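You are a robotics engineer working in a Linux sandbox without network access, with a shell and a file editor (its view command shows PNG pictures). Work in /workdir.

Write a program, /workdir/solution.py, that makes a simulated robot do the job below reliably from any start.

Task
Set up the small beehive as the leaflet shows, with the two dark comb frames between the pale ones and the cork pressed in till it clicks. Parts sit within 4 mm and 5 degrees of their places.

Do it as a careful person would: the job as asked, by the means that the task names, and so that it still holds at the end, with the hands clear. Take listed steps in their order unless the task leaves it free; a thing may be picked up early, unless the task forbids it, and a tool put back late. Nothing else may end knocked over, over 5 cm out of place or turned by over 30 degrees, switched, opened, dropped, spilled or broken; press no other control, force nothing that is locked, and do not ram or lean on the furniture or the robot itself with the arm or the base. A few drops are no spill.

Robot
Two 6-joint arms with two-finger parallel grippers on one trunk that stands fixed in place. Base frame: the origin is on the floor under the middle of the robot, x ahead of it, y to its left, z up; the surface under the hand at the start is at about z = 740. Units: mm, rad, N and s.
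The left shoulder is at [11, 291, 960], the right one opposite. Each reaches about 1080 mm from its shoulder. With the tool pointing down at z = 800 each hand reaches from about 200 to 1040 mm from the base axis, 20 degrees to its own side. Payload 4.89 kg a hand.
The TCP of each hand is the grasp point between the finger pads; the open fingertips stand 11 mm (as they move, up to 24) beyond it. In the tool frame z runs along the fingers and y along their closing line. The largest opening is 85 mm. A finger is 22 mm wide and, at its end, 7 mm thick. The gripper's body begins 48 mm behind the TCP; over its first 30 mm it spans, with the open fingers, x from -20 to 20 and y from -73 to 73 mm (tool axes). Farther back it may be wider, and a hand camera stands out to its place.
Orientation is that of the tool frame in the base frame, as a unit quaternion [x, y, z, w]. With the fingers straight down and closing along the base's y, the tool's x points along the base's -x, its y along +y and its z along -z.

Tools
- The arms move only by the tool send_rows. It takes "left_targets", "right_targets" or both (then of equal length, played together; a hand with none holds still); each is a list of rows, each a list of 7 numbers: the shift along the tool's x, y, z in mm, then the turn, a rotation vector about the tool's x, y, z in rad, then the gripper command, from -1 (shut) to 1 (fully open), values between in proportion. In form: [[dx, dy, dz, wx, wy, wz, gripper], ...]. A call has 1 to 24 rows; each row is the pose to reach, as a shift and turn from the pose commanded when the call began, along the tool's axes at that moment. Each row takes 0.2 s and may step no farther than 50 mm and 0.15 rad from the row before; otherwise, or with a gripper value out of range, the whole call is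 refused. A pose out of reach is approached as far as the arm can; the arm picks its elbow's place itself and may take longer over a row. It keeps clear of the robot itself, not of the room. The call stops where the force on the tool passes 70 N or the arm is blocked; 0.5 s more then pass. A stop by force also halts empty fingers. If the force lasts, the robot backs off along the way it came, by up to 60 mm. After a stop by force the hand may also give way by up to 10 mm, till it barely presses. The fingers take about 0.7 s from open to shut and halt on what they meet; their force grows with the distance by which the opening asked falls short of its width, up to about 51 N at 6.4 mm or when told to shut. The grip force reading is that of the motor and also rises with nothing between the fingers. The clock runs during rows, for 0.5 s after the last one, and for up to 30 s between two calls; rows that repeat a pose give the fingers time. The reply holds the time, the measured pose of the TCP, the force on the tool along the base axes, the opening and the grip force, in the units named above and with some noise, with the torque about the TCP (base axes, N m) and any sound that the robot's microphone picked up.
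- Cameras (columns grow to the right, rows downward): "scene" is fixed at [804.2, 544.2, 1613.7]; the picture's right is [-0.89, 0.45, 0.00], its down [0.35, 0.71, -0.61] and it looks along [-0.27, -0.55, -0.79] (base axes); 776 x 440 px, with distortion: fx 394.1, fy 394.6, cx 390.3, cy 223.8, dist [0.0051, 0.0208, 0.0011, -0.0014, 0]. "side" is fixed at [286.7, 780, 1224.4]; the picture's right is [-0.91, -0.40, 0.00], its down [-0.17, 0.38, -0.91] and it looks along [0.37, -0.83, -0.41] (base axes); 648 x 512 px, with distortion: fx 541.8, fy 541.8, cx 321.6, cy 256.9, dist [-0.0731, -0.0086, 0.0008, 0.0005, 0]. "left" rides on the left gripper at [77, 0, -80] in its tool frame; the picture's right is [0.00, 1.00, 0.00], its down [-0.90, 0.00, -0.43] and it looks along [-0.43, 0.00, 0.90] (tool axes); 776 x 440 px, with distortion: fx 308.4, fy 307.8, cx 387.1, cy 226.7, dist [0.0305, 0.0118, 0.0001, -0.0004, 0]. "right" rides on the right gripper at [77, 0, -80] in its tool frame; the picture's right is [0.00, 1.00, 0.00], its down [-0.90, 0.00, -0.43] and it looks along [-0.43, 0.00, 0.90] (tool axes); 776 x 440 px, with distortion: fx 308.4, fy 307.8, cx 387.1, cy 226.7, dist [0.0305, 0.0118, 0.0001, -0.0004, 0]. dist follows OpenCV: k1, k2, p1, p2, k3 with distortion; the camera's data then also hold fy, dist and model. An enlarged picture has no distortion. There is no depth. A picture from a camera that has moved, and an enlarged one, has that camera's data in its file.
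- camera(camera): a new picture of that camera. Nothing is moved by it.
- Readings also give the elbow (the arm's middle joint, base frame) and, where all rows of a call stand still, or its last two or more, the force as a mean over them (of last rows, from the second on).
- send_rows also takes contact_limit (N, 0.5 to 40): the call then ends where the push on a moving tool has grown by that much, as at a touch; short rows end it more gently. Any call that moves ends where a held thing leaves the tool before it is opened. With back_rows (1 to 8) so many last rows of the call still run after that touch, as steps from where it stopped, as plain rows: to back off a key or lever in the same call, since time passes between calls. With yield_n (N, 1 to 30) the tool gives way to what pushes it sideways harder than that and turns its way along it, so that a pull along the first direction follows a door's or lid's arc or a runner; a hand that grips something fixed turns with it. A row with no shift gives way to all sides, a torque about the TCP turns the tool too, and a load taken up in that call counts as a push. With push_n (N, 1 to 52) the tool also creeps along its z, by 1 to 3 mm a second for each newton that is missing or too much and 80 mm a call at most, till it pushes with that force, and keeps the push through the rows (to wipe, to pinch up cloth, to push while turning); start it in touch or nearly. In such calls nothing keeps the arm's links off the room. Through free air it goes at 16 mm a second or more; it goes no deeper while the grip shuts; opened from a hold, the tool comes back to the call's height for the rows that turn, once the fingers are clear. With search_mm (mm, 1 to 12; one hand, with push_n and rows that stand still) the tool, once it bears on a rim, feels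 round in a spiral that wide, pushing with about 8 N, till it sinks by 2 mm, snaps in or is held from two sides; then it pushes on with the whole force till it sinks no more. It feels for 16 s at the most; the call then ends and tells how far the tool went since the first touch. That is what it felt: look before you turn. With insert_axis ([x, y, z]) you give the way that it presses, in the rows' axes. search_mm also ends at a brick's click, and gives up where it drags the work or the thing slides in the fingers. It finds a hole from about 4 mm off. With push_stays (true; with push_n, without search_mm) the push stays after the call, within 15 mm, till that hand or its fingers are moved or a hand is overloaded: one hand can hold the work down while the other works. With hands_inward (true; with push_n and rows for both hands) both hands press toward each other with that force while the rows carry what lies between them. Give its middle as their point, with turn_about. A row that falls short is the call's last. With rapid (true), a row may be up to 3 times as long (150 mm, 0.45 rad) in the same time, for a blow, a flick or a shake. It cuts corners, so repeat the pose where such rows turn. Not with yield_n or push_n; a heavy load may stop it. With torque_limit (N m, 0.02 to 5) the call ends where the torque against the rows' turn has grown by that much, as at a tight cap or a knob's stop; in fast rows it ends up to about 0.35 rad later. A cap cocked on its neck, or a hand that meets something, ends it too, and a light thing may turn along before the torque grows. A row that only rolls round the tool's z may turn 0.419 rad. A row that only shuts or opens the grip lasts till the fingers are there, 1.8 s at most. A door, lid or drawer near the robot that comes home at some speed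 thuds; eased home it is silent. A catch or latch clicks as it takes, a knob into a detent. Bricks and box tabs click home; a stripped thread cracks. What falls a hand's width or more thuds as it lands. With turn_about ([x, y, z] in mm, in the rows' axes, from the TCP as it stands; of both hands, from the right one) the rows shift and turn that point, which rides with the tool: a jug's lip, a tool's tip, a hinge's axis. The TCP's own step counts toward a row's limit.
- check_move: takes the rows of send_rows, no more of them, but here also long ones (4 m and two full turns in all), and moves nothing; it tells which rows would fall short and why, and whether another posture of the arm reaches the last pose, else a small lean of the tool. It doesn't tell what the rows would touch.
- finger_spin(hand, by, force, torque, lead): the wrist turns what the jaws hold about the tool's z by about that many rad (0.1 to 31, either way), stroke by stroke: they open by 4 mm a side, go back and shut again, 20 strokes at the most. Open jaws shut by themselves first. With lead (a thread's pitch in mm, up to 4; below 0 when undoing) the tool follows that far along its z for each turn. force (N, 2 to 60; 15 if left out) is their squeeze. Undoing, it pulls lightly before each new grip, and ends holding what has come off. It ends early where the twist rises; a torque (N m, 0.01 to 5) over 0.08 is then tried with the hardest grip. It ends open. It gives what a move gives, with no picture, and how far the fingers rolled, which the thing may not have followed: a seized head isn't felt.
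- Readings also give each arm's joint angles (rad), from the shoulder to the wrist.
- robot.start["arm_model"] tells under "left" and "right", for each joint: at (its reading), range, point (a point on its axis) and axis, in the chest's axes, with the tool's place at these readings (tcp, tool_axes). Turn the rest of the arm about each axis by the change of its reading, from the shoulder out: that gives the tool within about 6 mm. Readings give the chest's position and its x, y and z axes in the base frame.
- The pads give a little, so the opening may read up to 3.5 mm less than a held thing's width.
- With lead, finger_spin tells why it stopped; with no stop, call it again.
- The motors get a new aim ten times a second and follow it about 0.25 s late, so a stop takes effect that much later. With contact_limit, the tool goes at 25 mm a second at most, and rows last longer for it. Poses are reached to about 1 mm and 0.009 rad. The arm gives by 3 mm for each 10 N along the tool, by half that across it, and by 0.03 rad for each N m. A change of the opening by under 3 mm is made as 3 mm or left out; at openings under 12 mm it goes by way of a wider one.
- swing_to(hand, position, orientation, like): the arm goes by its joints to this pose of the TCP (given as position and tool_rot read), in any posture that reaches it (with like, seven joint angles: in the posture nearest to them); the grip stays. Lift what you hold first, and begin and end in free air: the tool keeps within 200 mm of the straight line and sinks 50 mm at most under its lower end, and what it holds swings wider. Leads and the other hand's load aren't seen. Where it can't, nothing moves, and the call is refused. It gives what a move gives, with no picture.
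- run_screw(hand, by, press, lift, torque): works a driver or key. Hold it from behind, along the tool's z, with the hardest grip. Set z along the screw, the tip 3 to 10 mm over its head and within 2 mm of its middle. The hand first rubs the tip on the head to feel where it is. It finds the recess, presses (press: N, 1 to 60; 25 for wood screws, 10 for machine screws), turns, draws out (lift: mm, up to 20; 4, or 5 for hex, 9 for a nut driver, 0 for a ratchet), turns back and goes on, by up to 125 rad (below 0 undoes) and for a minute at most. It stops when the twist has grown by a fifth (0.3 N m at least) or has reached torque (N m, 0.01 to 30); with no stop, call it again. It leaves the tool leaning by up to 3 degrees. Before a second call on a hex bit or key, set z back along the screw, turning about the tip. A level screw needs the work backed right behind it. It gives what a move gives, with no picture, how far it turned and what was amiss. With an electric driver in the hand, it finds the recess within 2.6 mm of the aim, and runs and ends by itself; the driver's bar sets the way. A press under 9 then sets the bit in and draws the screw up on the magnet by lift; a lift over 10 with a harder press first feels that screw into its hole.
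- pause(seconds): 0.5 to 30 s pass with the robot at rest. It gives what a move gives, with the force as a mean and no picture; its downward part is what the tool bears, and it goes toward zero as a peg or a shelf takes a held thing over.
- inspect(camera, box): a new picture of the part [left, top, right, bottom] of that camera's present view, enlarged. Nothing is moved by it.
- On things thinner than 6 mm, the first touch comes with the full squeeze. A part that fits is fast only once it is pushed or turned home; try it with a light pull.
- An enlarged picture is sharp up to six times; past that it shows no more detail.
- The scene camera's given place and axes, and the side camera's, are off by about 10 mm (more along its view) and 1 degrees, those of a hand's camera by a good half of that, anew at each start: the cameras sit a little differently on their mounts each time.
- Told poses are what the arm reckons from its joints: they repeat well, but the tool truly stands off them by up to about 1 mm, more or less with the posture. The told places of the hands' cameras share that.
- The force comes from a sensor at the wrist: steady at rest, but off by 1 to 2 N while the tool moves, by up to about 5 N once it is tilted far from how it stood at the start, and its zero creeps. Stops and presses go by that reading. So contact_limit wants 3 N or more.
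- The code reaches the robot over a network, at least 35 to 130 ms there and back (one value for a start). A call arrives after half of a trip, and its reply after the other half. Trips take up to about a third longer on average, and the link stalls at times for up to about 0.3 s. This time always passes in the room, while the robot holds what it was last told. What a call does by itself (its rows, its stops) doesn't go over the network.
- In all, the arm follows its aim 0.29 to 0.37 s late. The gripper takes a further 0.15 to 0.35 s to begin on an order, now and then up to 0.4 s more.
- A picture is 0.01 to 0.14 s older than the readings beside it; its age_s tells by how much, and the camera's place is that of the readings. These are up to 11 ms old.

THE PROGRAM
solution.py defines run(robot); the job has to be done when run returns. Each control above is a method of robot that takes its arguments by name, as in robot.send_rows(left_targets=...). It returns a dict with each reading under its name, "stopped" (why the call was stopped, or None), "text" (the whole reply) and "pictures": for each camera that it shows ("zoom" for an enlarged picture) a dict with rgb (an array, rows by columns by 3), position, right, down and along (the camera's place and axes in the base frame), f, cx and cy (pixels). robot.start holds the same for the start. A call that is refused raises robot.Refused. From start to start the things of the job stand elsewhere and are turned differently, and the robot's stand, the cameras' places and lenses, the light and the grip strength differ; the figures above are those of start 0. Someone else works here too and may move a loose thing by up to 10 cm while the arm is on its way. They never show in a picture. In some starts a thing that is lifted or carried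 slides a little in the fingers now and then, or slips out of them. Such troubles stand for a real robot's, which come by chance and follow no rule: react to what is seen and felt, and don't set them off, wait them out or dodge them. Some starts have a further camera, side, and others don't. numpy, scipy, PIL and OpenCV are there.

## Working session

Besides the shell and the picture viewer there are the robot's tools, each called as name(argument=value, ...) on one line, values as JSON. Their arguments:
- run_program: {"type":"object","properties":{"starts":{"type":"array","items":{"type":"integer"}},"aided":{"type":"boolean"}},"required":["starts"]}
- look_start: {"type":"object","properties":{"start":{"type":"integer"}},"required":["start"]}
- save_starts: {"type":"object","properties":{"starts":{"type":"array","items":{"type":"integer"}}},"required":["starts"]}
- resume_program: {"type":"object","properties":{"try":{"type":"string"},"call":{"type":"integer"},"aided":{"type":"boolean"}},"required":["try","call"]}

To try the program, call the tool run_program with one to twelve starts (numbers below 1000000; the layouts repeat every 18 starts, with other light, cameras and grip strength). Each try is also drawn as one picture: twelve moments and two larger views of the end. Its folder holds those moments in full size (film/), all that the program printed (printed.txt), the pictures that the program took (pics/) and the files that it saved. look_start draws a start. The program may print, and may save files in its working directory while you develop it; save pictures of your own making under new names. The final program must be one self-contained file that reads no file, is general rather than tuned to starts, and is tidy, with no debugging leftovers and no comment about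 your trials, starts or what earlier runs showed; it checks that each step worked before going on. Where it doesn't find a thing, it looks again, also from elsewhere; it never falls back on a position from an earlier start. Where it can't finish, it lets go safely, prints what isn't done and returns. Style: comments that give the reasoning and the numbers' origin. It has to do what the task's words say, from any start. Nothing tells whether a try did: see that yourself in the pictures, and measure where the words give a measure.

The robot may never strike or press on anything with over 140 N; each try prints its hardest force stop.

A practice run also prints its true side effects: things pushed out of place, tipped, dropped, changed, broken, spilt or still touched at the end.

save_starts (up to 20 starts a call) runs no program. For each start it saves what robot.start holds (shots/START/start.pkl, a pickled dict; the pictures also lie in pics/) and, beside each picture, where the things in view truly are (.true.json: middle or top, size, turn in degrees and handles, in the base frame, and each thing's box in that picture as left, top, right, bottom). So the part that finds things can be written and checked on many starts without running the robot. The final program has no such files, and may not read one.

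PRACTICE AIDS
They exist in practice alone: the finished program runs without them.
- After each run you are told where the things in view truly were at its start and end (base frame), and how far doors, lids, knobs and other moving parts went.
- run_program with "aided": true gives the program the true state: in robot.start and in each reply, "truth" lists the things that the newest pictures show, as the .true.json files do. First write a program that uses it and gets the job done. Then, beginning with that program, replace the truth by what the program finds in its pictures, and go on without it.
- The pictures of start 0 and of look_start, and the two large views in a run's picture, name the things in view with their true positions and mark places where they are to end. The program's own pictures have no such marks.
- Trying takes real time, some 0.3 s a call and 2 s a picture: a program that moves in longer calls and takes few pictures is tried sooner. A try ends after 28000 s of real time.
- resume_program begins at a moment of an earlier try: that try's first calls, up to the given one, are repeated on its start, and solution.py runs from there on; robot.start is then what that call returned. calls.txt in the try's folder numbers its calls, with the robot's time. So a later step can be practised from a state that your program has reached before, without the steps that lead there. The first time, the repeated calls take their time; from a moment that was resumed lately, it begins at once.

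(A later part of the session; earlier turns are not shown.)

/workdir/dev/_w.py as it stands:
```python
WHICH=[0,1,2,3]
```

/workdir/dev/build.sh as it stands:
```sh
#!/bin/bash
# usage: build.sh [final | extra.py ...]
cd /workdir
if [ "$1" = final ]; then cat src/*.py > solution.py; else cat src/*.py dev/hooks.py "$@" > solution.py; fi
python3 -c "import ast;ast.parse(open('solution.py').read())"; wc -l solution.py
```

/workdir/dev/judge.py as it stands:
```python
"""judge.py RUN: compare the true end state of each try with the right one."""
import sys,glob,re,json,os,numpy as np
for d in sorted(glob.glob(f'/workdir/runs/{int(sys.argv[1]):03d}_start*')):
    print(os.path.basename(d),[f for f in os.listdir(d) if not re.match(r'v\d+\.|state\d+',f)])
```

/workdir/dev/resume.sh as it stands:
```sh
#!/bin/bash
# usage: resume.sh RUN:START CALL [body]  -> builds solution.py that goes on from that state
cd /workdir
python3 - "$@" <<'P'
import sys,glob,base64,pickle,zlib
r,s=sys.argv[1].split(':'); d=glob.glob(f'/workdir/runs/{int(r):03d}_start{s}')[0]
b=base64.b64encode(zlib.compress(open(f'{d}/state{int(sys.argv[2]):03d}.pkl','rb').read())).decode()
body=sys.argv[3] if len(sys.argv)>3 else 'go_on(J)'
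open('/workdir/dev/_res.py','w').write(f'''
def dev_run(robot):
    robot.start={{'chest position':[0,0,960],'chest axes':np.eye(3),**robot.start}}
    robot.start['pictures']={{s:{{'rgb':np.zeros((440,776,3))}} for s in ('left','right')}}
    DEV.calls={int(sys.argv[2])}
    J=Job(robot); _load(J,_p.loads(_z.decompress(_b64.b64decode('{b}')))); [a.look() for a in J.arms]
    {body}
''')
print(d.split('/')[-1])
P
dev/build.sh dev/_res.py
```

resume_program(try="030_start2", call=272, aided=true)

```text
start 2: the program ran to its end; ended at 571 s after 2 calls; force stops 0; side effects: none; picture: runs/031_start2/film.png
truly, at the start (base frame, mm): hive box middle [662.0, -6.0, 802.0], turned 2.0 degrees; foundation frame middle [760.0, -165.0, 798.0], turned -90.0 degrees; comb frame middle [760.0, -215.0, 798.0], turned -90.0 degrees; comb frame middle [760.0, -315.0, 798.0], turned -90.0 degrees; foundation frame middle [760.0, -265.0, 798.0], turned -90.0 degrees; syrup feeder middle [805.0, 206.0, 790.0], turned -76.0 degrees; entrance gate middle [870.0, -14.0, 744.0], turned -56.0 degrees; crown board middle [597.0, -259.0, 752.0], turned -92.0 degrees; hive roof middle [610.0, 365.0, 786.0], turned -94.0 degrees; cork middle [772.0, 466.0, 753.0], turned -52.0 degrees
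truly, at the end (base frame, mm): hive box middle [659.0, -6.0, 802.0], turned 2.0 degrees; foundation frame middle [579.0, 3.0, 806.0], turned -178.0 degrees; comb frame middle [616.0, 5.0, 806.0], turned 2.0 degrees; comb frame middle [123.0, 145.0, 111.0], turned 90.0 degrees; foundation frame middle [687.0, 8.0, 806.0], turned 2.0 degrees; syrup feeder middle [805.0, 206.0, 790.0], turned -76.0 degrees; entrance gate middle [881.0, -3.0, 744.0], turned -50.0 degrees; crown board middle [597.0, -259.0, 752.0], turned -92.0 degrees; hive roof middle [610.0, 365.0, 786.0], turned -94.0 degrees; cork middle [772.0, 466.0, 753.0], turned -52.0 degrees
CRASH UFuncTypeError(<ufunc 'multiply'>, 'same_kind', dtype('float64'), dtype('bool'), 2)
END calls 274 pics 2 sim 0 real 75 cpu 5 missing ['second dark frame', 'feeder', 'gate', 'crown board', 'cork', 'roof']
```

```bash
cd /workdir && tail -20 runs/031_start2/log.txt; cat runs/031_start2/printed.txt | tail
```

```text
           ~^^^^^^^^^^^^^
  File "solution.py", line 1873, in close_in
    self.approach(arm, part, grip)
    ~~~~~~~~~~~~~^^^^^^^^^^^^^^^^^
  File "solution.py", line 2274, in g
    try: r=f(self,*a,**k)
           ~^^^^^^^^^^^^^
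  File "solution.py", line 1864, in approach
    self.go(arm, pose, alone) if back == STAND_OFF else arm.move(pose)
    ~~~~~~~^^^^^^^^^^^^^^^^^^
  File "solution.py", line 2272, in g
    if show: print(f'[{DEV.calls} t{DEV.t:.0f}] {name}',*[getattr(x,'name',getattr(x,'side',_ps(x) if getattr(x,'shape',0)==(4,4) else f'v{x.n}' if isinstance(x,View) else np.round(x,1) if isinstance(x,(float,int,tuple)) and not(isinstance(x,tuple) and x and not np.isscalar(x[0])) else '')) for x in a])
                                                                                                                                                                            ~~~~~~~~^^^^^
    return _wrapfunc(a, 'round', decimals=decimals, out=out)
    return _wrapit(obj, method, *args, **kwds)
    result = getattr(arr, method)(*args, **kwds)
numpy._core._exceptions._UFuncOutputCastingError: Cannot cast ufunc 'multiply' output from dtype('float64') to dtype('bool') with casting rule 'same_kind'
CRASH UFuncTypeError(<ufunc 'multiply'>, 'same_kind', dtype('float64'), dtype('bool'), 2)
END calls 274 pics 2 sim 0 real 75 cpu 5 missing ['second dark frame', 'feeder', 'gate', 'crown board', 'cork', 'roof']
```

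```bash
cd /workdir && sed -i 's/np.round(x,1) if isinstance(x,(float,int,tuple)) and/np.round(x,1) if isinstance(x,(float,int,tuple)) and not isinstance(x,bool) and/' dev/hooks.py && dev/resume.sh 29:2 247 "p=J.parts[3]; persist(lambda again: J.build_in(p,again)); persist(lambda a:J.leave())"
```

```text
029_start2
2360 solution.py
```

resume_program(try="029_start2", call=247, aided=true)

```text
start 2: the program ran to its end; ended at 617 s after 48 calls; force stops 0; side effects: none; picture: runs/032_start2/film.png
truly, at the start (base frame, mm): hive box middle [662.0, -6.0, 802.0], turned 2.0 degrees; foundation frame middle [760.0, -165.0, 798.0], turned -90.0 degrees; comb frame middle [760.0, -215.0, 798.0], turned -90.0 degrees; comb frame middle [760.0, -315.0, 798.0], turned -90.0 degrees; foundation frame middle [760.0, -265.0, 798.0], turned -90.0 degrees; syrup feeder middle [805.0, 206.0, 790.0], turned -76.0 degrees; entrance gate middle [870.0, -14.0, 744.0], turned -56.0 degrees; crown board middle [597.0, -259.0, 752.0], turned -92.0 degrees; hive roof middle [610.0, 365.0, 786.0], turned -94.0 degrees; cork middle [772.0, 466.0, 753.0], turned -52.0 degrees
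truly, at the end (base frame, mm): hive box middle [659.0, -6.0, 802.0], turned 2.0 degrees; foundation frame middle [579.0, 3.0, 806.0], turned -178.0 degrees; comb frame middle [615.0, 5.0, 806.0], turned 2.0 degrees; comb frame middle [651.0, 6.0, 806.0], turned -178.0 degrees; foundation frame middle [687.0, 8.0, 806.0], turned 2.0 degrees; syrup feeder middle [805.0, 206.0, 790.0], turned -76.0 degrees; entrance gate middle [881.0, -3.0, 744.0], turned -50.0 degrees; crown board middle [597.0, -259.0, 752.0], turned -92.0 degrees; hive roof middle [610.0, 365.0, 786.0], turned -94.0 degrees; cork middle [772.0, 466.0, 753.0], turned -52.0 degrees
END calls 295 pics 15 sim 617.0 real 175 cpu 9 missing ['feeder', 'gate', 'crown board', 'cork', 'roof']
```

```bash
cd /workdir && grep -vE "^\[.*go |BOX q" runs/032_start2/log.txt | cut -c1-160 | head -70; diff <(head -247 runs/032_start2/calls.txt) <(head -247 runs/030_start2/calls.txt) | head -5
```

```text
[249 t0] fetch second dark frame
   plan second dark frame ('left', 'first', '(0.0,8.2,-4.7 h90.0 t35.0,0.0)', 21, 39, np.float64(0.0), 'lean', 35, 'room', np.float64(32.4))
[249 t0] close_in left second dark frame 
[249 t0] approach left second dark frame 
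     v2 FALLEN q0.88 n183 c0.88 moved 0.7mm 0.2deg (524.3,159.6,831.1 h-93.8 t-11.8,-179.3)
     v3 FALLEN q0.75 n136 c0.67 moved 0.4mm 0.3deg (524.7,159.7,831.0 h-94.0 t-12.4,-179.4)
     #255 left {'contact_limit': 6} rows 8 asked [ 0.01 -0.07 28.05] at [516.5, 160.2, 835.2] F [-0.7, -1.4, 0.7] T [0.22, -0.06, 0.16] w 39.2   
   taken, width 20.0
     v4 FALLEN q0.55 n76 c0.38 moved 3.2mm 0.3deg (521.8,159.9,882.2 h-94.0 t-12.6,-179.2)
     v4 FALLEN q0.57 n77 c0.39 moved 3.8mm 1.3deg (521.0,160.0,880.7 h-94.1 t12.6,178.4)
     v4 FALLEN q0.56 n76 c0.38 moved 4.1mm 1.7deg (520.8,160.1,880.3 h-94.0 t12.5,178.0)
     v4 FALLEN q0.55 n76 c0.38 moved 4.1mm 1.7deg (520.8,160.1,880.3 h-94.0 t12.5,178.0)
     v4 FALLEN q0.57 n77 c0.39 moved 2.8mm 1.9deg (520.7,160.1,880.1 h-94.0 t12.5,177.8)
     v4 FALLEN q0.56 n76 c0.38 moved 9.6mm 1.5deg (520.9,160.0,880.5 h-94.0 t12.5,178.2)
     v4 FALLEN q0.51 n68 c0.34 moved 7.4mm 0.2deg (521.7,160.1,877.1 h-93.9 t-12.1,-179.3)
     v4 FALLEN q0.48 n66 c0.33 moved 15.7mm 1.8deg (521.0,161.3,880.4 h-92.8 t8.7,178.6)
     v4 FALLEN q0.43 n59 c0.29 moved 13.1mm 4.0deg (522.6,159.2,873.8 h-94.7 t-14.4,-175.3)
     v4 FALLEN q0.28 n48 c0.23 moved 8.9mm 6.7deg (535.6,165.7,895.0 h-89.5 t-1.5,175.3)
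     grasp [-2.65  0.26  5.37] axis tilt [33.02 -0.08] width 20.0  vs seat [ 124.56 -157.72  122.6 ] [133.73 120.06   0.56]
[258 t543] hand_over left
     v5 FALLEN q0.63 n85 c0.43 moved 0.2mm 0.4deg (688.3,81.3,970.2 h-30.1 t62.8,-36.5)
     v5 FALLEN q0.76 n103 c0.52 moved 1.8mm 1.4deg (687.6,79.7,969.2 h-30.1 t63.8,-36.9)
     v5 FALLEN q0.73 n100 c0.50 moved 1.8mm 1.4deg (687.6,79.7,969.2 h-30.1 t63.8,-36.8)
     v5 FALLEN q0.73 n100 c0.50 moved 1.8mm 1.4deg (687.6,79.7,969.2 h-30.1 t63.8,-36.8)
     v5 FALLEN q0.67 n92 c0.46 moved 4.3mm 3.6deg (686.8,78.7,971.7 h-29.6 t66.1,-37.5)
     v5 FALLEN q0.75 n102 c0.51 moved 5.8mm 1.4deg (687.6,79.7,969.2 h-30.1 t63.8,-36.9)
     v5 FALLEN q0.57 n78 c0.39 moved 12.0mm 1.3deg (684.4,75.5,970.0 h-30.2 t62.4,-35.6)
     v5 FALLEN q0.70 n95 c0.47 moved 11.0mm 0.9deg (687.8,80.1,968.6 h-30.1 t63.3,-36.5)
     v5 FALLEN q0.29 n33 c0.17 moved 8.7mm 6.8deg (689.3,83.0,991.5 h-32.5 t66.1,-42.8)
     v5 FALLEN q0.30 n49 c0.24 moved 20.1mm 8.8deg (705.0,93.9,965.1 h-28.6 t64.4,-42.5)
     grasp [-3.13  0.15  7.14] axis tilt [31.95 -0.21] width 20.0  vs seat [-38.22 -71.37 209.36] [ 26.14  91.19 121.62]
[263 t554] close_in right second dark frame 
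[263 t554] approach right second dark frame 
     v6 FALLEN q0.97 n146 c0.97 moved 2.9mm 1.5deg (689.5,81.9,969.0 h-30.1 t62.4,-36.7)
     v7 FALLEN q0.93 n139 c0.93 moved 1.4mm 0.8deg (689.9,82.7,970.1 h-30.0 t63.2,-36.9)
     #269 right {'contact_limit': 6} rows 8 asked [ 0.05 -0.43 28.16] at [642.0, 2.0, 998.6] F [3.4, -0.2, 0.9] T [-0.04, 0.22, 0.36] w 40.0   
   taken, width 21.6
[272 t571] put_in right
[272 t571] bring right
     v8 DARK_FRAME q0.79 n79 c0.53 moved 0.3mm 0.1deg (651.5,6.9,901.2 h2.1 t-0.0,-0.1)
     v8 DARK_FRAME q0.91 n91 c0.61 moved 0.5mm 0.1deg (651.5,7.6,901.3 h2.2 t0.0,-0.2)
     v8 DARK_FRAME q0.89 n89 c0.59 moved 0.5mm 0.1deg (651.5,7.6,901.4 h2.2 t0.0,-0.2)
     v8 DARK_FRAME q0.82 n82 c0.55 moved 1.1mm 0.6deg (651.3,6.2,900.9 h2.2 t-0.5,-0.1)
     v8 DARK_FRAME q0.67 n70 c0.47 moved 1.4mm 0.1deg (651.7,2.6,901.1 h2.1 t0.1,-0.2)
     v8 DARK_FRAME q0.67 n66 c0.44 moved 3.7mm 0.4deg (651.7,9.4,901.0 h2.2 t-0.4,-0.3)
     v8 DARK_FRAME q0.71 n61 c0.48 moved 0.7mm 0.4deg (651.9,-5.5,901.1 h2.2 t-0.4,-0.2)
     v8 DARK_FRAME q0.68 n66 c0.44 moved 4.7mm 0.5deg (651.3,14.5,901.0 h2.2 t-0.5,-0.2)
     v8 DARK_FRAME q0.69 n61 c0.48 moved 0.9mm 0.5deg (652.2,-11.7,901.1 h2.2 t-0.4,-0.2)
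     v8 DARK_FRAME q0.71 n65 c0.43 moved 6.0mm 0.6deg (651.4,19.2,900.9 h2.2 t-0.5,-0.4)
     grasp [-0.36 -0.18 98.16] axis tilt [-0.04 -0.09] width 21.6  vs seat [ -0.67   0.71 141.58] [ 0.05 -0.1   0.03]
[276 t583] lower right 112.0 27.0
[276 t583] line_up right 112.0 [0 0]
     v9 DARK_FRAME q0.81 n79 c0.53 moved 1.9mm 0.1deg (651.9,6.0,873.6 h2.3 t0.1,-0.1)
     v9 DARK_FRAME q0.84 n82 c0.55 moved 1.9mm 0.2deg (651.9,6.0,873.6 h2.3 t0.1,-0.1)
     v9 DARK_FRAME q0.76 n75 c0.50 moved 1.5mm 0.2deg (651.9,6.1,873.2 h2.4 t0.1,-0.1)
     v9 DARK_FRAME q0.88 n86 c0.57 moved 1.4mm 1.1deg (652.1,7.8,871.8 h2.5 t1.1,-0.2)
     v9 DARK_FRAME q0.63 n65 c0.43 moved 1.2mm 0.9deg (652.2,0.6,872.9 h2.3 t-0.8,-0.2)
     v9 DARK_FRAME q0.67 n66 c0.44 moved 5.3mm 1.1deg (652.6,7.3,873.0 h2.4 t-0.8,-0.6)
     v9 DARK_FRAME q0.65 n56 c0.44 moved 1.9mm 0.8deg (652.3,-6.9,873.0 h2.3 t-0.7,-0.1)
     v9 DARK_FRAME q0.65 n62 c0.41 moved 6.2mm 1.1deg (651.1,12.3,872.6 h2.4 t-0.9,0.1)
     v9 DARK_FRAME q0.62 n56 c0.44 moved 2.0mm 0.8deg (652.5,-12.9,873.1 h2.3 t-0.7,-0.1)
     v9 DARK_FRAME q0.64 n58 c0.39 moved 7.1mm 1.2deg (651.0,17.4,872.5 h2.4 t-1.1,0.0)
     grasp [-1.67 -0.53 98.11] axis tilt [0.98 0.06] width 21.6  vs seat [ -0.1    1.01 111.68] [ 1.14 -0.12  0.29]
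     v10 DARK_FRAME q0.88 n86 c0.57 moved 0.5mm 0.1deg (651.8,7.3,872.4 h2.6 t0.1,-0.1)
     v10 DARK_FRAME q0.89 n88 c0.59 moved 0.4mm 0.1deg (651.7,7.3,872.3 h2.6 t0.1,-0.1)
     v10 DARK_FRAME q0.88 n87 c0.58 moved 0.5mm 0.1deg (651.7,7.3,872.3 h2.6 t0.1,-0.1)
     v10 DARK_FRAME q0.84 n83 c0.55 moved 0.7mm 0.3deg (652.0,6.9,872.4 h2.6 t-0.1,-0.2)
     v10 DARK_FRAME q0.52 n54 c0.36 moved 4.4mm 2.5deg (651.9,-2.9,873.2 h2.4 t-2.3,-0.1)
     v10 DARK_FRAME q0.68 n67 c0.45 moved 7.2mm 2.5deg (651.9,6.2,872.9 h2.4 t-2.4,-0.3)
     v10 DARK_FRAME q0.63 n54 c0.42 moved 4.4mm 2.4deg (652.2,-8.8,873.5 h2.4 t-2.2,-0.1)
```

```bash
cd /workdir && cp -r src dev/src_bak32 && dev/build.sh && cat dev/sum.sh
```

```text
2353 solution.py
#!/bin/bash
for d in /workdir/runs/$(printf %03d $1)_start${2:-*}; do echo "== $(basename $d)"; grep -h "^Setback\|ANYHOW\|FAILED\|Error\|plan .*\(odd\|first',\|None\)\|SEATED" $d/log.txt | grep -v "${3:-zzzz}" | sed 's/np.float64//g; s/array//g' | cut -c1-${W:-170}; done
```

run_program(starts=[108,109,110,111])

```text
start 108: the program ran to its end; ended at 616 s after 311 calls; force stops 0; side effects: none; picture: runs/033_start108/film.png
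truly, at the start (base frame, mm): hive box middle [564.0, -111.0, 802.0], turned -110.0 degrees; foundation frame middle [660.0, -315.0, 798.0], turned -90.0 degrees; comb frame middle [660.0, -365.0, 798.0], turned -90.0 degrees; comb frame middle [660.0, -465.0, 798.0], turned -90.0 degrees; foundation frame middle [660.0, -415.0, 798.0], turned -90.0 degrees; syrup feeder middle [739.0, 51.0, 790.0], turned -7.0 degrees; entrance gate middle [638.0, 137.0, 744.0], turned 178.0 degrees; crown board middle [484.0, -403.0, 752.0], turned -87.0 degrees; hive roof middle [495.0, 225.0, 786.0], turned -90.0 degrees; cork middle [634.0, 384.0, 753.0], turned -159.0 degrees; leaflet middle [910.0, 182.0, 873.0], turned -82.0 degrees
truly, at the end (base frame, mm): hive box middle [564.0, -110.0, 802.0], turned -110.0 degrees; foundation frame middle [604.0, -41.0, 806.0], turned -110.0 degrees; comb frame middle [591.0, -74.0, 806.0], turned -110.0 degrees; comb frame middle [578.0, -108.0, 806.0], turned -110.0 degrees; foundation frame middle [566.0, -142.0, 806.0], turned -110.0 degrees; syrup feeder middle [551.0, -184.0, 802.0], turned 70.0 degrees; entrance gate middle [506.0, -43.0, 796.0], turned -110.0 degrees; crown board middle [576.0, -115.0, 868.0], turned -110.0 degrees; hive roof middle [576.0, -115.0, 894.0], turned -110.0 degrees; cork middle [576.0, -115.0, 881.0], turned 160.0 degrees
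END calls 311 pics 101 sim 616.2 real 1170 cpu 86 missing []

start 109: the program ran to its end; ended at 489 s after 268 calls; force stops 0; side effects: none; picture: runs/033_start109/film.png
truly, at the start (base frame, mm): hive box middle [553.0, -60.0, 802.0], turned 110.0 degrees; foundation frame middle [660.0, -265.0, 798.0], turned -90.0 degrees; comb frame middle [660.0, -315.0, 798.0], turned -90.0 degrees; comb frame middle [660.0, -415.0, 798.0], turned -90.0 degrees; foundation frame middle [660.0, -365.0, 798.0], turned -90.0 degrees; syrup feeder middle [698.0, 160.0, 790.0], turned -123.0 degrees; entrance gate middle [618.0, 450.0, 744.0], turned -142.0 degrees; crown board middle [492.0, -359.0, 752.0], turned -95.0 degrees; hive roof middle [507.0, 219.0, 786.0], turned -91.0 degrees; cork middle [724.0, 359.0, 753.0], turned -29.0 degrees; leaflet middle [911.0, 226.0, 873.0], turned -80.0 degrees
truly, at the end (base frame, mm): hive box middle [553.0, -61.0, 802.0], turned 110.0 degrees; foundation frame middle [568.0, -140.0, 806.0], turned -70.0 degrees; comb frame middle [556.0, -106.0, 806.0], turned -70.0 degrees; comb frame middle [544.0, -72.0, 806.0], turned -70.0 degrees; foundation frame middle [531.0, -38.0, 806.0], turned -70.0 degrees; syrup feeder middle [516.0, 4.0, 802.0], turned 110.0 degrees; entrance gate middle [641.0, -74.0, 796.0], turned 110.0 degrees; crown board middle [541.0, -65.0, 868.0], turned -70.0 degrees; hive roof middle [541.0, -65.0, 894.0], turned -70.0 degrees; cork middle [541.0, -65.0, 881.0], turned -70.0 degrees
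END calls 268 pics 85 sim 489.2 real 982 cpu 48 missing []

start 110: the program ran to its end; ended at 571 s after 284 calls; force stops 0; side effects: none; picture: runs/033_start110/film.png
truly, at the start (base frame, mm): hive box middle [662.0, -6.0, 802.0], turned 2.0 degrees; foundation frame middle [760.0, -165.0, 798.0], turned -90.0 degrees; comb frame middle [760.0, -215.0, 798.0], turned -90.0 degrees; comb frame middle [760.0, -315.0, 798.0], turned -90.0 degrees; foundation frame middle [760.0, -265.0, 798.0], turned -90.0 degrees; syrup feeder middle [805.0, 206.0, 790.0], turned -76.0 degrees; entrance gate middle [870.0, -14.0, 744.0], turned -56.0 degrees; crown board middle [597.0, -259.0, 752.0], turned -92.0 degrees; hive roof middle [610.0, 365.0, 786.0], turned -94.0 degrees; cork middle [772.0, 466.0, 753.0], turned -52.0 degrees
truly, at the end (base frame, mm): hive box middle [658.0, -6.0, 802.0], turned 1.0 degrees; foundation frame middle [580.0, 6.0, 806.0], turned 1.0 degrees; comb frame middle [616.0, 6.0, 806.0], turned 1.0 degrees; comb frame middle [651.0, 6.0, 806.0], turned 1.0 degrees; foundation frame middle [687.0, 7.0, 806.0], turned 1.0 degrees; syrup feeder middle [733.0, 7.0, 802.0], turned -179.0 degrees; entrance gate middle [616.0, -85.0, 796.0], turned 1.0 degrees; crown board middle [658.0, 7.0, 868.0], turned 1.0 degrees; hive roof middle [657.0, 5.0, 894.0], turned -179.0 degrees; cork middle [658.0, 7.0, 881.0], turned -160.0 degrees
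END calls 284 pics 90 sim 571.0 real 1215 cpu 74 missing []

start 111: the program ran to its end; ended at 580 s after 309 calls; force stops 0; side effects: none; picture: runs/033_start111/film.png
truly, at the start (base frame, mm): hive box middle [481.0, -14.0, 802.0], turned -96.0 degrees; foundation frame middle [610.0, -215.0, 798.0], turned -90.0 degrees; comb frame middle [610.0, -265.0, 798.0], turned -90.0 degrees; comb frame middle [610.0, -365.0, 798.0], turned -90.0 degrees; foundation frame middle [610.0, -315.0, 798.0], turned -90.0 degrees; syrup feeder middle [694.0, 131.0, 790.0], turned -178.0 degrees; entrance gate middle [490.0, 200.0, 744.0], turned -174.0 degrees; crown board middle [427.0, -273.0, 752.0], turned -85.0 degrees; hive roof middle [464.0, 374.0, 786.0], turned 1.0 degrees; cork middle [677.0, 382.0, 753.0], turned -177.0 degrees; leaflet middle [870.0, 275.0, 873.0], turned -80.0 degrees
truly, at the end (base frame, mm): hive box middle [481.0, -12.0, 802.0], turned -96.0 degrees; foundation frame middle [504.0, 66.0, 806.0], turned -96.0 degrees; comb frame middle [499.0, 30.0, 806.0], turned -96.0 degrees; comb frame middle [495.0, -6.0, 806.0], turned -96.0 degrees; foundation frame middle [491.0, -42.0, 806.0], turned -96.0 degrees; syrup feeder middle [486.0, -87.0, 802.0], turned -96.0 degrees; entrance gate middle [409.0, 40.0, 796.0], turned -96.0 degrees; crown board middle [495.0, -13.0, 868.0], turned -96.0 degrees; hive roof middle [495.0, -13.0, 894.0], turned -96.0 degrees; cork middle [495.0, -13.0, 881.0], turned 84.0 degrees
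END calls 309 pics 100 sim 579.8 real 1166 cpu 104 missing []
```

```bash
cd /workdir && W=140 dev/sum.sh 33 '*' SEATED; grep -h SEATED runs/033*/log.txt | awk '{print $NF}' | sort -n | tail -4 | tr '\n' ' '; ls dev/judge.py; cat runs/033_start108/printed.txt
```

```text
== 033_start108
   plan gate ('left', 'first', '(0.0,11.1,41.6 h-90.0 t0.0,-143.3)', 40, 46, (0.15), 'lean', 0, 'room', (9.7))
Setback: the roof is not where it was.
   ANYHOW [88, 89, 90] q0.90 c0.87 a0.6 [488. 282. 786.] tilt 1 None
   ANYHOW [91, 92, 93] q0.85 c0.80 a0.4 [488. 283. 787.] tilt 1 None
== 033_start109
   plan gate ('left', 'first', '(0.0,11.1,41.6 h90.0 t0.0,143.3)', 40, 58, (0.0), 'lean', 0, 'room', 40)
== 033_start110
   plan gate ('left', 'first', '(0.0,10.0,52.5 h90.0 t0.0,154.7)', 40, 58, (0.05), 'lean', 13, 'room', (13.7))
Setback: the gate slipped out of the fingers.
   ANYHOW [53, 54, 55] q0.95 c0.79 a1.2 [871. -14. 745.] tilt 74 None
   ANYHOW [56, 57] q0.93 c0.67 a0.9 [871. -14. 745.] tilt 74 None
   plan gate ('left', 'first', '(0.0,10.0,52.5 h90.0 t0.0,154.7)', 40, 58, (0.05), 'lean', 12, 'room', (15.1))
== 033_start111
Setback: the first dark frame slipped out of the fingers.
   ANYHOW [29, 30, 31] q0.73 c0.54 a0.8 [ 611. -265.  798.] tilt 1 None
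   ANYHOW [32, 33, 34] q0.63 c0.39 a1.4 [ 611. -265.  797.] tilt 0 None
   plan gate ('left', 'first', '(0.0,11.1,41.6 h-90.0 t0.0,-143.3)', 40, 58, (0.0), 'lean', 0, 'room', (32.2))
Setback: the roof slipped out of the fingers.
   ANYHOW [87, 88, 89] q0.97 c0.97 a0.2 [460. 375. 787.] tilt 0 None
   ANYHOW [90, 91, 92] q0.90 c0.88 a0.3 [460. 375. 787.] tilt 0 None
1.6 1.6 1.7 2.0 dev/judge.py
END calls 311 pics 101 sim 616.2 real 1170 cpu 86 missing []
```

View /workdir/runs/033_start110/film.png

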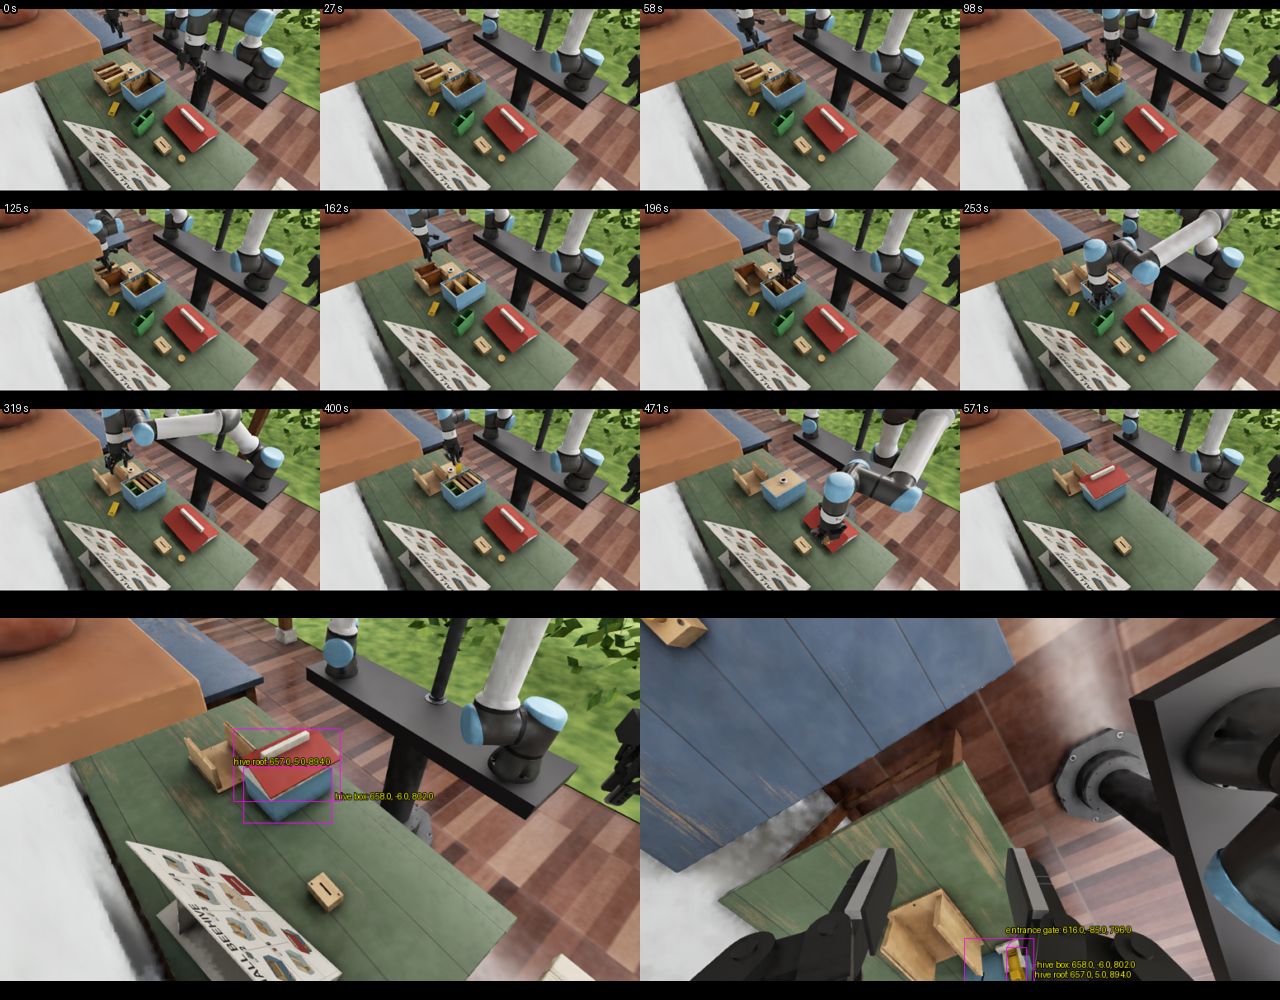

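```bash
cd /workdir && cat dev/judge.py | head -30; grep -E "BOX q|^\[.*(fetch|lower|press)|STOP|lowered" runs/033_start110/log.txt | awk '/BOX q/{split($0,a,"("); split(a[2],b,","); s=int(b[1]+0.5); if(s!=last){print; last=s}; next} {print}' | cut -c1-150 | sed -n 8,90p
```

```text
"""judge.py RUN: compare the true end state of each try with the right one."""
import sys,glob,re,json,os,numpy as np
for d in sorted(glob.glob(f'/workdir/runs/{int(sys.argv[1]):03d}_start*')):
    print(os.path.basename(d),[f for f in os.listdir(d) if not re.match(r'v\d+\.|state\d+',f)])
     v7 BOX q0.95 n230 c0.95 moved 4.5mm 0.2deg (664.3,6.8,744.4 h2.0 t0.1,0.2)
     v8 BOX q1.00 n190 c1.00 moved 8.2mm 0.1deg (659.7,2.2,744.5 h2.0 t-0.1,0.0)
     v9 BOX q0.99 n197 c0.98 moved 9.7mm 0.2deg (655.4,7.1,744.5 h2.0 t-0.1,-0.1)
     v7 BOX q0.98 n196 c0.98 moved 4.5mm 0.2deg (664.4,6.9,744.4 h-178.0 t0.2,0.1)
     v8 BOX q1.00 n190 c1.00 moved 8.2mm 0.1deg (659.7,2.2,744.5 h-178.0 t-0.1,0.0)
     v9 BOX q0.76 n183 c0.75 moved 9.8mm 0.2deg (655.4,7.0,744.5 h-178.0 t-0.2,-0.1)
     v6 BOX q0.94 n220 c0.90 moved 8.1mm 0.3deg (664.0,7.5,744.4 h2.0 t0.2,0.1)
[24 t58] fetch first pale frame
     v14 BOX q0.83 n162 c0.76 moved 0.6mm 0.1deg (659.5,6.6,739.7 h1.9 t-0.0,0.2)
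[36 t96] lower right 112.0 27.0
     v15 BOX q0.84 n162 c0.76 moved 0.4mm 0.1deg (659.3,6.9,739.7 h1.9 t0.0,0.3)
   lowered first pale frame 27.1
[40 t106] lower right 27.0 0
     v16 BOX q0.78 n94 c0.45 moved 0.7mm 0.1deg (660.0,6.9,739.8 h1.9 t-0.0,0.2)
   lowered first pale frame 23.1
     v17 BOX q0.85 n191 c0.80 moved 0.8mm 0.0deg (659.2,6.9,739.8 h1.9 t-0.0,0.3)
     v18 BOX q0.90 n190 c0.75 moved 0.7mm 0.1deg (659.5,6.3,739.5 h1.9 t-0.1,0.2)
[48 t115] fetch second pale frame
[60 t135] lower right 112.0 27.0
   lowered second pale frame 27.0
[64 t145] lower right 27.0 0
     #67 right {'contact_limit': 5} rows 20 asked [-0.18 -0.19 32.18] at [689.4, 8.8, 858.0] F [-0.5, -0.1, 0.8] T [0.05, -0.06, 0.04] w 22.0 STOP sto
   lowered second pale frame -0.9
[72 t158] fetch first dark frame
[85 t180] lower right 112.0 27.0
   lowered first dark frame 27.3
[89 t189] lower right 27.0 0
     #92 right {'contact_limit': 5} rows 19 asked [ 0.51 -0.02 31.3 ] at [617.3, 5.5, 858.8] F [0.2, 0.3, 2.1] T [-0.19, -0.09, 0.03] w 21.7 STOP stop
   lowered first dark frame 0.6
     v33 BOX q0.89 n196 c0.84 moved 1.7mm 0.1deg (658.3,6.9,739.8 h1.9 t-0.0,0.1)
[97 t201] fetch second dark frame
[109 t222] lower right 112.0 27.0
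     v39 BOX q0.83 n161 c0.76 moved 0.3mm 0.1deg (658.6,7.0,740.0 h1.9 t-0.0,0.2)
   lowered second dark frame 27.3
[113 t231] lower right 27.0 0
     #116 right {'contact_limit': 5} rows 19 asked [-0.38  0.04 31.95] at [652.0, 6.8, 856.6] F [-0.5, -0.2, 1.9] T [-0.14, -0.06, 0.0] w 21.7 STOP st
   lowered second dark frame 0.0
     v41 BOX q0.84 n169 c0.79 moved 0.5mm 0.1deg (658.3,7.0,739.9 h1.9 t-0.0,0.1)
[121 t244] fetch feeder
     v46 BOX q1.00 n102 c0.54 moved 1.4mm 0.4deg (659.6,6.3,739.8 h2.3 t-0.0,-0.0)
[134 t269] lower left 122.0 107.0
   lowered feeder 106.8
[137 t274] lower left 107.0 0
     #141 left {'contact_limit': 5} rows 10 asked [-0.15 -0.11 18.38] at [734.2, 9.6, 852.6] F [0.0, 0.3, 0.8] T [-0.11, 0.09, 0.0] w 11.9 STOP stoppe
   lowered feeder -0.5
     v50 BOX q0.87 n181 c0.73 moved 0.4mm 0.1deg (659.2,6.2,740.0 h2.2 t-0.1,0.0)
[146 t291] fetch gate
     #155 left {} rows 5 asked [ 14.66  -0.02 -63.18] at [867.8, -14.9, 831.4] F [0.2, 0.6, -0.5] T [-0.06, 0.01, -0.01] w 28.7 STOP stopped in row 5 
[169 t341] fetch gate
[196 t400] lower right 62.0 0
     #199 right {'contact_limit': 5} rows 24 asked [13.59 -0.17 62.54] at [620.1, -96.6, 845.5] F [0.1, -0.7, 0.9] T [-0.03, -0.04, -0.03] w 22.0 STOP
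   lowered gate 0.5
     v66 BOX q0.88 n184 c0.73 moved 0.2mm 0.0deg (658.4,7.5,739.8 h2.0 t0.1,0.3)
     v67 BOX q0.92 n213 c0.80 moved 0.6mm 0.0deg (658.7,7.3,739.3 h2.0 t0.0,0.2)
[204 t414] fetch crown board
     v71 BOX q0.83 n90 c0.44 moved 0.6mm 0.1deg (658.4,7.0,739.6 h1.9 t-0.1,0.2)
[217 t438] lower right 12.0 0
     #220 right {'contact_limit': 5} rows 11 asked [ 0.08 -0.09 15.63] at [659.3, 6.8, 887.6] F [-1.5, 0.0, 5.6] T [-0.08, 0.07, 0.04] w 44.1 STOP sto
   lowered crown board 0.0
[225 t448] fetch cork
     v78 BOX q1.00 n92 c0.73 moved 1.4mm 0.4deg (659.6,6.6,739.9 h2.2 t-0.2,0.1)
[239 t477] lower left 16 0
     #242 left {'contact_limit': 5} rows 8 asked [-0.29 -0.07 11.56] at [660.0, 6.9, 910.6] F [0.0, 0.4, -0.1] T [0.0, 0.03, 0.0] w 33.6 STOP stopped 
   lowered cork 3.7
[244 t501] press_cork left
     #247 left {'contact_limit': 5} rows 12 asked [-0.07 -0.04 18.  ] at [657.9, 10.4, 919.1] F [0.4, 0.4, 0.5] T [-0.05, 0.03, -0.01] w 0.0 STOP stop
     v80 BOX q1.00 n103 c0.82 moved 2.3mm 1.2deg (657.7,5.7,740.0 h1.0 t-0.3,0.1)
[255 t519] fetch roof
     v85 BOX q1.00 n43 c0.18 moved 1.6mm 0.1deg (656.7,4.8,740.4 h1.1 t-0.0,0.0)
[271 t549] lower left 22.0 0
     #276 left {'contact_limit': 5} rows 18 asked [ 0.05 -0.42 25.95] at [657.0, 4.5, 950.4] F [-0.1, 1.3, -2.4] T [-0.08, -0.02, -0.03] w 17.8 STOP s
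   lowered roof 0.7
```

```bash
cd /workdir && echo "WHICH=[4,5,6,7,8]" > dev/_w.py && dev/build.sh dev/_w.py dev/drops.py
```

```text
2385 solution.py
```

run_program(starts=[7,10,11,16], aided=true)

```text
start 7: the program ran to its end; ended at 821 s after 321 calls; force stops 0; side effects: none; picture: runs/034_start7/film.png
truly, at the start (base frame, mm): hive box middle [714.0, -70.0, 802.0], turned 10.0 degrees; foundation frame middle [610.0, -215.0, 798.0], turned -90.0 degrees; comb frame middle [610.0, -265.0, 798.0], turned -90.0 degrees; comb frame middle [610.0, -365.0, 798.0], turned -90.0 degrees; foundation frame middle [610.0, -315.0, 798.0], turned -90.0 degrees; syrup feeder middle [419.0, -41.0, 790.0], turned 27.0 degrees; entrance gate middle [473.0, 476.0, 744.0], turned 139.0 degrees; crown board middle [430.0, -335.0, 752.0], turned -92.0 degrees; hive roof middle [519.0, 279.0, 786.0], turned -96.0 degrees; cork middle [700.0, 476.0, 753.0], turned 180.0 degrees; leaflet middle [863.0, 343.0, 873.0], turned -82.0 degrees
truly, at the end (base frame, mm): hive box middle [714.0, -70.0, 802.0], turned 10.0 degrees; foundation frame middle [611.0, -215.0, 798.0], turned -90.0 degrees; comb frame middle [610.0, -265.0, 798.0], turned -90.0 degrees; comb frame middle [610.0, -365.0, 798.0], turned -90.0 degrees; foundation frame middle [610.0, -315.0, 798.0], turned -90.0 degrees; syrup feeder middle [341.0, -71.0, 761.0], turned 24.0 degrees; entrance gate middle [685.0, -154.0, 796.0], turned 10.0 degrees; crown board middle [712.0, -57.0, 868.0], turned 10.0 degrees; hive roof middle [712.0, -57.0, 894.0], turned -170.0 degrees; cork middle [712.0, -57.0, 881.0], turned 130.0 degrees
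FAILED feeder
END calls 321 pics 104 sim 821.4 real 1528 cpu 306 missing []

start 10: the program ran to its end; ended at 1834 s after 535 calls; force stops 0; side effects: none; picture: runs/034_start10/film.png
truly, at the start (base frame, mm): hive box middle [546.0, 60.0, 802.0], turned 110.0 degrees; foundation frame middle [610.0, -215.0, 798.0], turned -90.0 degrees; comb frame middle [610.0, -265.0, 798.0], turned -90.0 degrees; comb frame middle [610.0, -365.0, 798.0], turned -90.0 degrees; foundation frame middle [610.0, -315.0, 798.0], turned -90.0 degrees; syrup feeder middle [803.0, -71.0, 790.0], turned 180.0 degrees; entrance gate middle [646.0, 402.0, 744.0], turned 102.0 degrees; crown board middle [427.0, -314.0, 752.0], turned -93.0 degrees; hive roof middle [452.0, 337.0, 786.0], turned -5.0 degrees; cork middle [635.0, 471.0, 753.0], turned 2.0 degrees; leaflet middle [838.0, 317.0, 873.0], turned -88.0 degrees
truly, at the end (base frame, mm): hive box middle [547.0, 59.0, 802.0], turned 110.0 degrees; foundation frame middle [610.0, -215.0, 798.0], turned -90.0 degrees; comb frame middle [610.0, -265.0, 798.0], turned -90.0 degrees; comb frame middle [610.0, -365.0, 798.0], turned -90.0 degrees; foundation frame middle [610.0, -315.0, 798.0], turned -90.0 degrees; syrup feeder middle [510.0, 124.0, 802.0], turned 110.0 degrees; entrance gate middle [553.0, 37.0, 763.0], turned 69.0 degrees; crown board middle [534.0, 55.0, 868.0], turned 109.0 degrees; hive roof middle [533.0, 54.0, 894.0], turned -71.0 degrees; cork middle [594.0, 365.0, 757.0], turned 69.0 degrees
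FAILED gate
FAILED cork
END calls 535 pics 183 sim 1834.0 real 3495 cpu 779 missing []

start 11: the program ran to its end; ended at 1443 s after 523 calls; force stops 1, the hardest at 108 N; side effects: none; picture: runs/034_start11/film.png
truly, at the start (base frame, mm): hive box middle [476.0, -115.0, 802.0], turned -22.0 degrees; foundation frame middle [610.0, -315.0, 798.0], turned -90.0 degrees; comb frame middle [610.0, -365.0, 798.0], turned -90.0 degrees; comb frame middle [610.0, -465.0, 798.0], turned -90.0 degrees; foundation frame middle [610.0, -415.0, 798.0], turned -90.0 degrees; syrup feeder middle [652.0, 106.0, 790.0], turned -85.0 degrees; entrance gate middle [688.0, 17.0, 744.0], turned -13.0 degrees; crown board middle [425.0, -399.0, 752.0], turned -90.0 degrees; hive roof middle [462.0, 180.0, 786.0], turned -95.0 degrees; cork middle [617.0, 332.0, 753.0], turned -145.0 degrees; leaflet middle [835.0, 175.0, 873.0], turned -88.0 degrees
truly, at the end (base frame, mm): hive box middle [483.0, -132.0, 802.0], turned -14.0 degrees; foundation frame middle [610.0, -315.0, 798.0], turned -90.0 degrees; comb frame middle [610.0, -365.0, 798.0], turned -90.0 degrees; comb frame middle [610.0, -465.0, 798.0], turned -90.0 degrees; foundation frame middle [610.0, -415.0, 798.0], turned -90.0 degrees; syrup feeder middle [558.0, -137.0, 802.0], turned 166.0 degrees; entrance gate middle [759.0, -113.0, 751.0], turned 60.0 degrees; crown board middle [487.0, -118.0, 868.0], turned -14.0 degrees; hive roof middle [485.0, -120.0, 894.0], turned 166.0 degrees; cork middle [426.0, 34.0, 756.0], turned -11.0 degrees
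FAILED gate
FAILED cork
END calls 523 pics 166 sim 1442.7 real 2795 cpu 541 missing []

start 16: the program ran to its end; ended at 998 s after 404 calls; force stops 0; side effects: none; picture: runs/034_start16/film.png
truly, at the start (base frame, mm): hive box middle [606.0, -92.0, 802.0], turned -89.0 degrees; foundation frame middle [710.0, -265.0, 798.0], turned -90.0 degrees; comb frame middle [710.0, -315.0, 798.0], turned -90.0 degrees; comb frame middle [710.0, -415.0, 798.0], turned -90.0 degrees; foundation frame middle [710.0, -365.0, 798.0], turned -90.0 degrees; syrup feeder middle [750.0, 195.0, 790.0], turned -99.0 degrees; entrance gate middle [836.0, -56.0, 744.0], turned -174.0 degrees; crown board middle [533.0, -392.0, 752.0], turned -94.0 degrees; hive roof middle [554.0, 198.0, 786.0], turned -93.0 degrees; cork middle [707.0, 327.0, 753.0], turned 61.0 degrees; leaflet middle [960.0, 281.0, 873.0], turned -81.0 degrees
truly, at the end (base frame, mm): hive box middle [617.0, -92.0, 802.0], turned -95.0 degrees; foundation frame middle [710.0, -265.0, 798.0], turned -90.0 degrees; comb frame middle [710.0, -315.0, 798.0], turned -90.0 degrees; comb frame middle [710.0, -415.0, 798.0], turned -90.0 degrees; foundation frame middle [710.0, -365.0, 798.0], turned -90.0 degrees; syrup feeder middle [624.0, -167.0, 802.0], turned 85.0 degrees; entrance gate middle [903.0, -93.0, 751.0], turned 158.0 degrees; crown board middle [630.0, -93.0, 868.0], turned -96.0 degrees; hive roof middle [630.0, -93.0, 894.0], turned -96.0 degrees; cork middle [630.0, -93.0, 881.0], turned 29.0 degrees
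FAILED gate
END calls 404 pics 121 sim 997.8 real 1925 cpu 299 missing []
```

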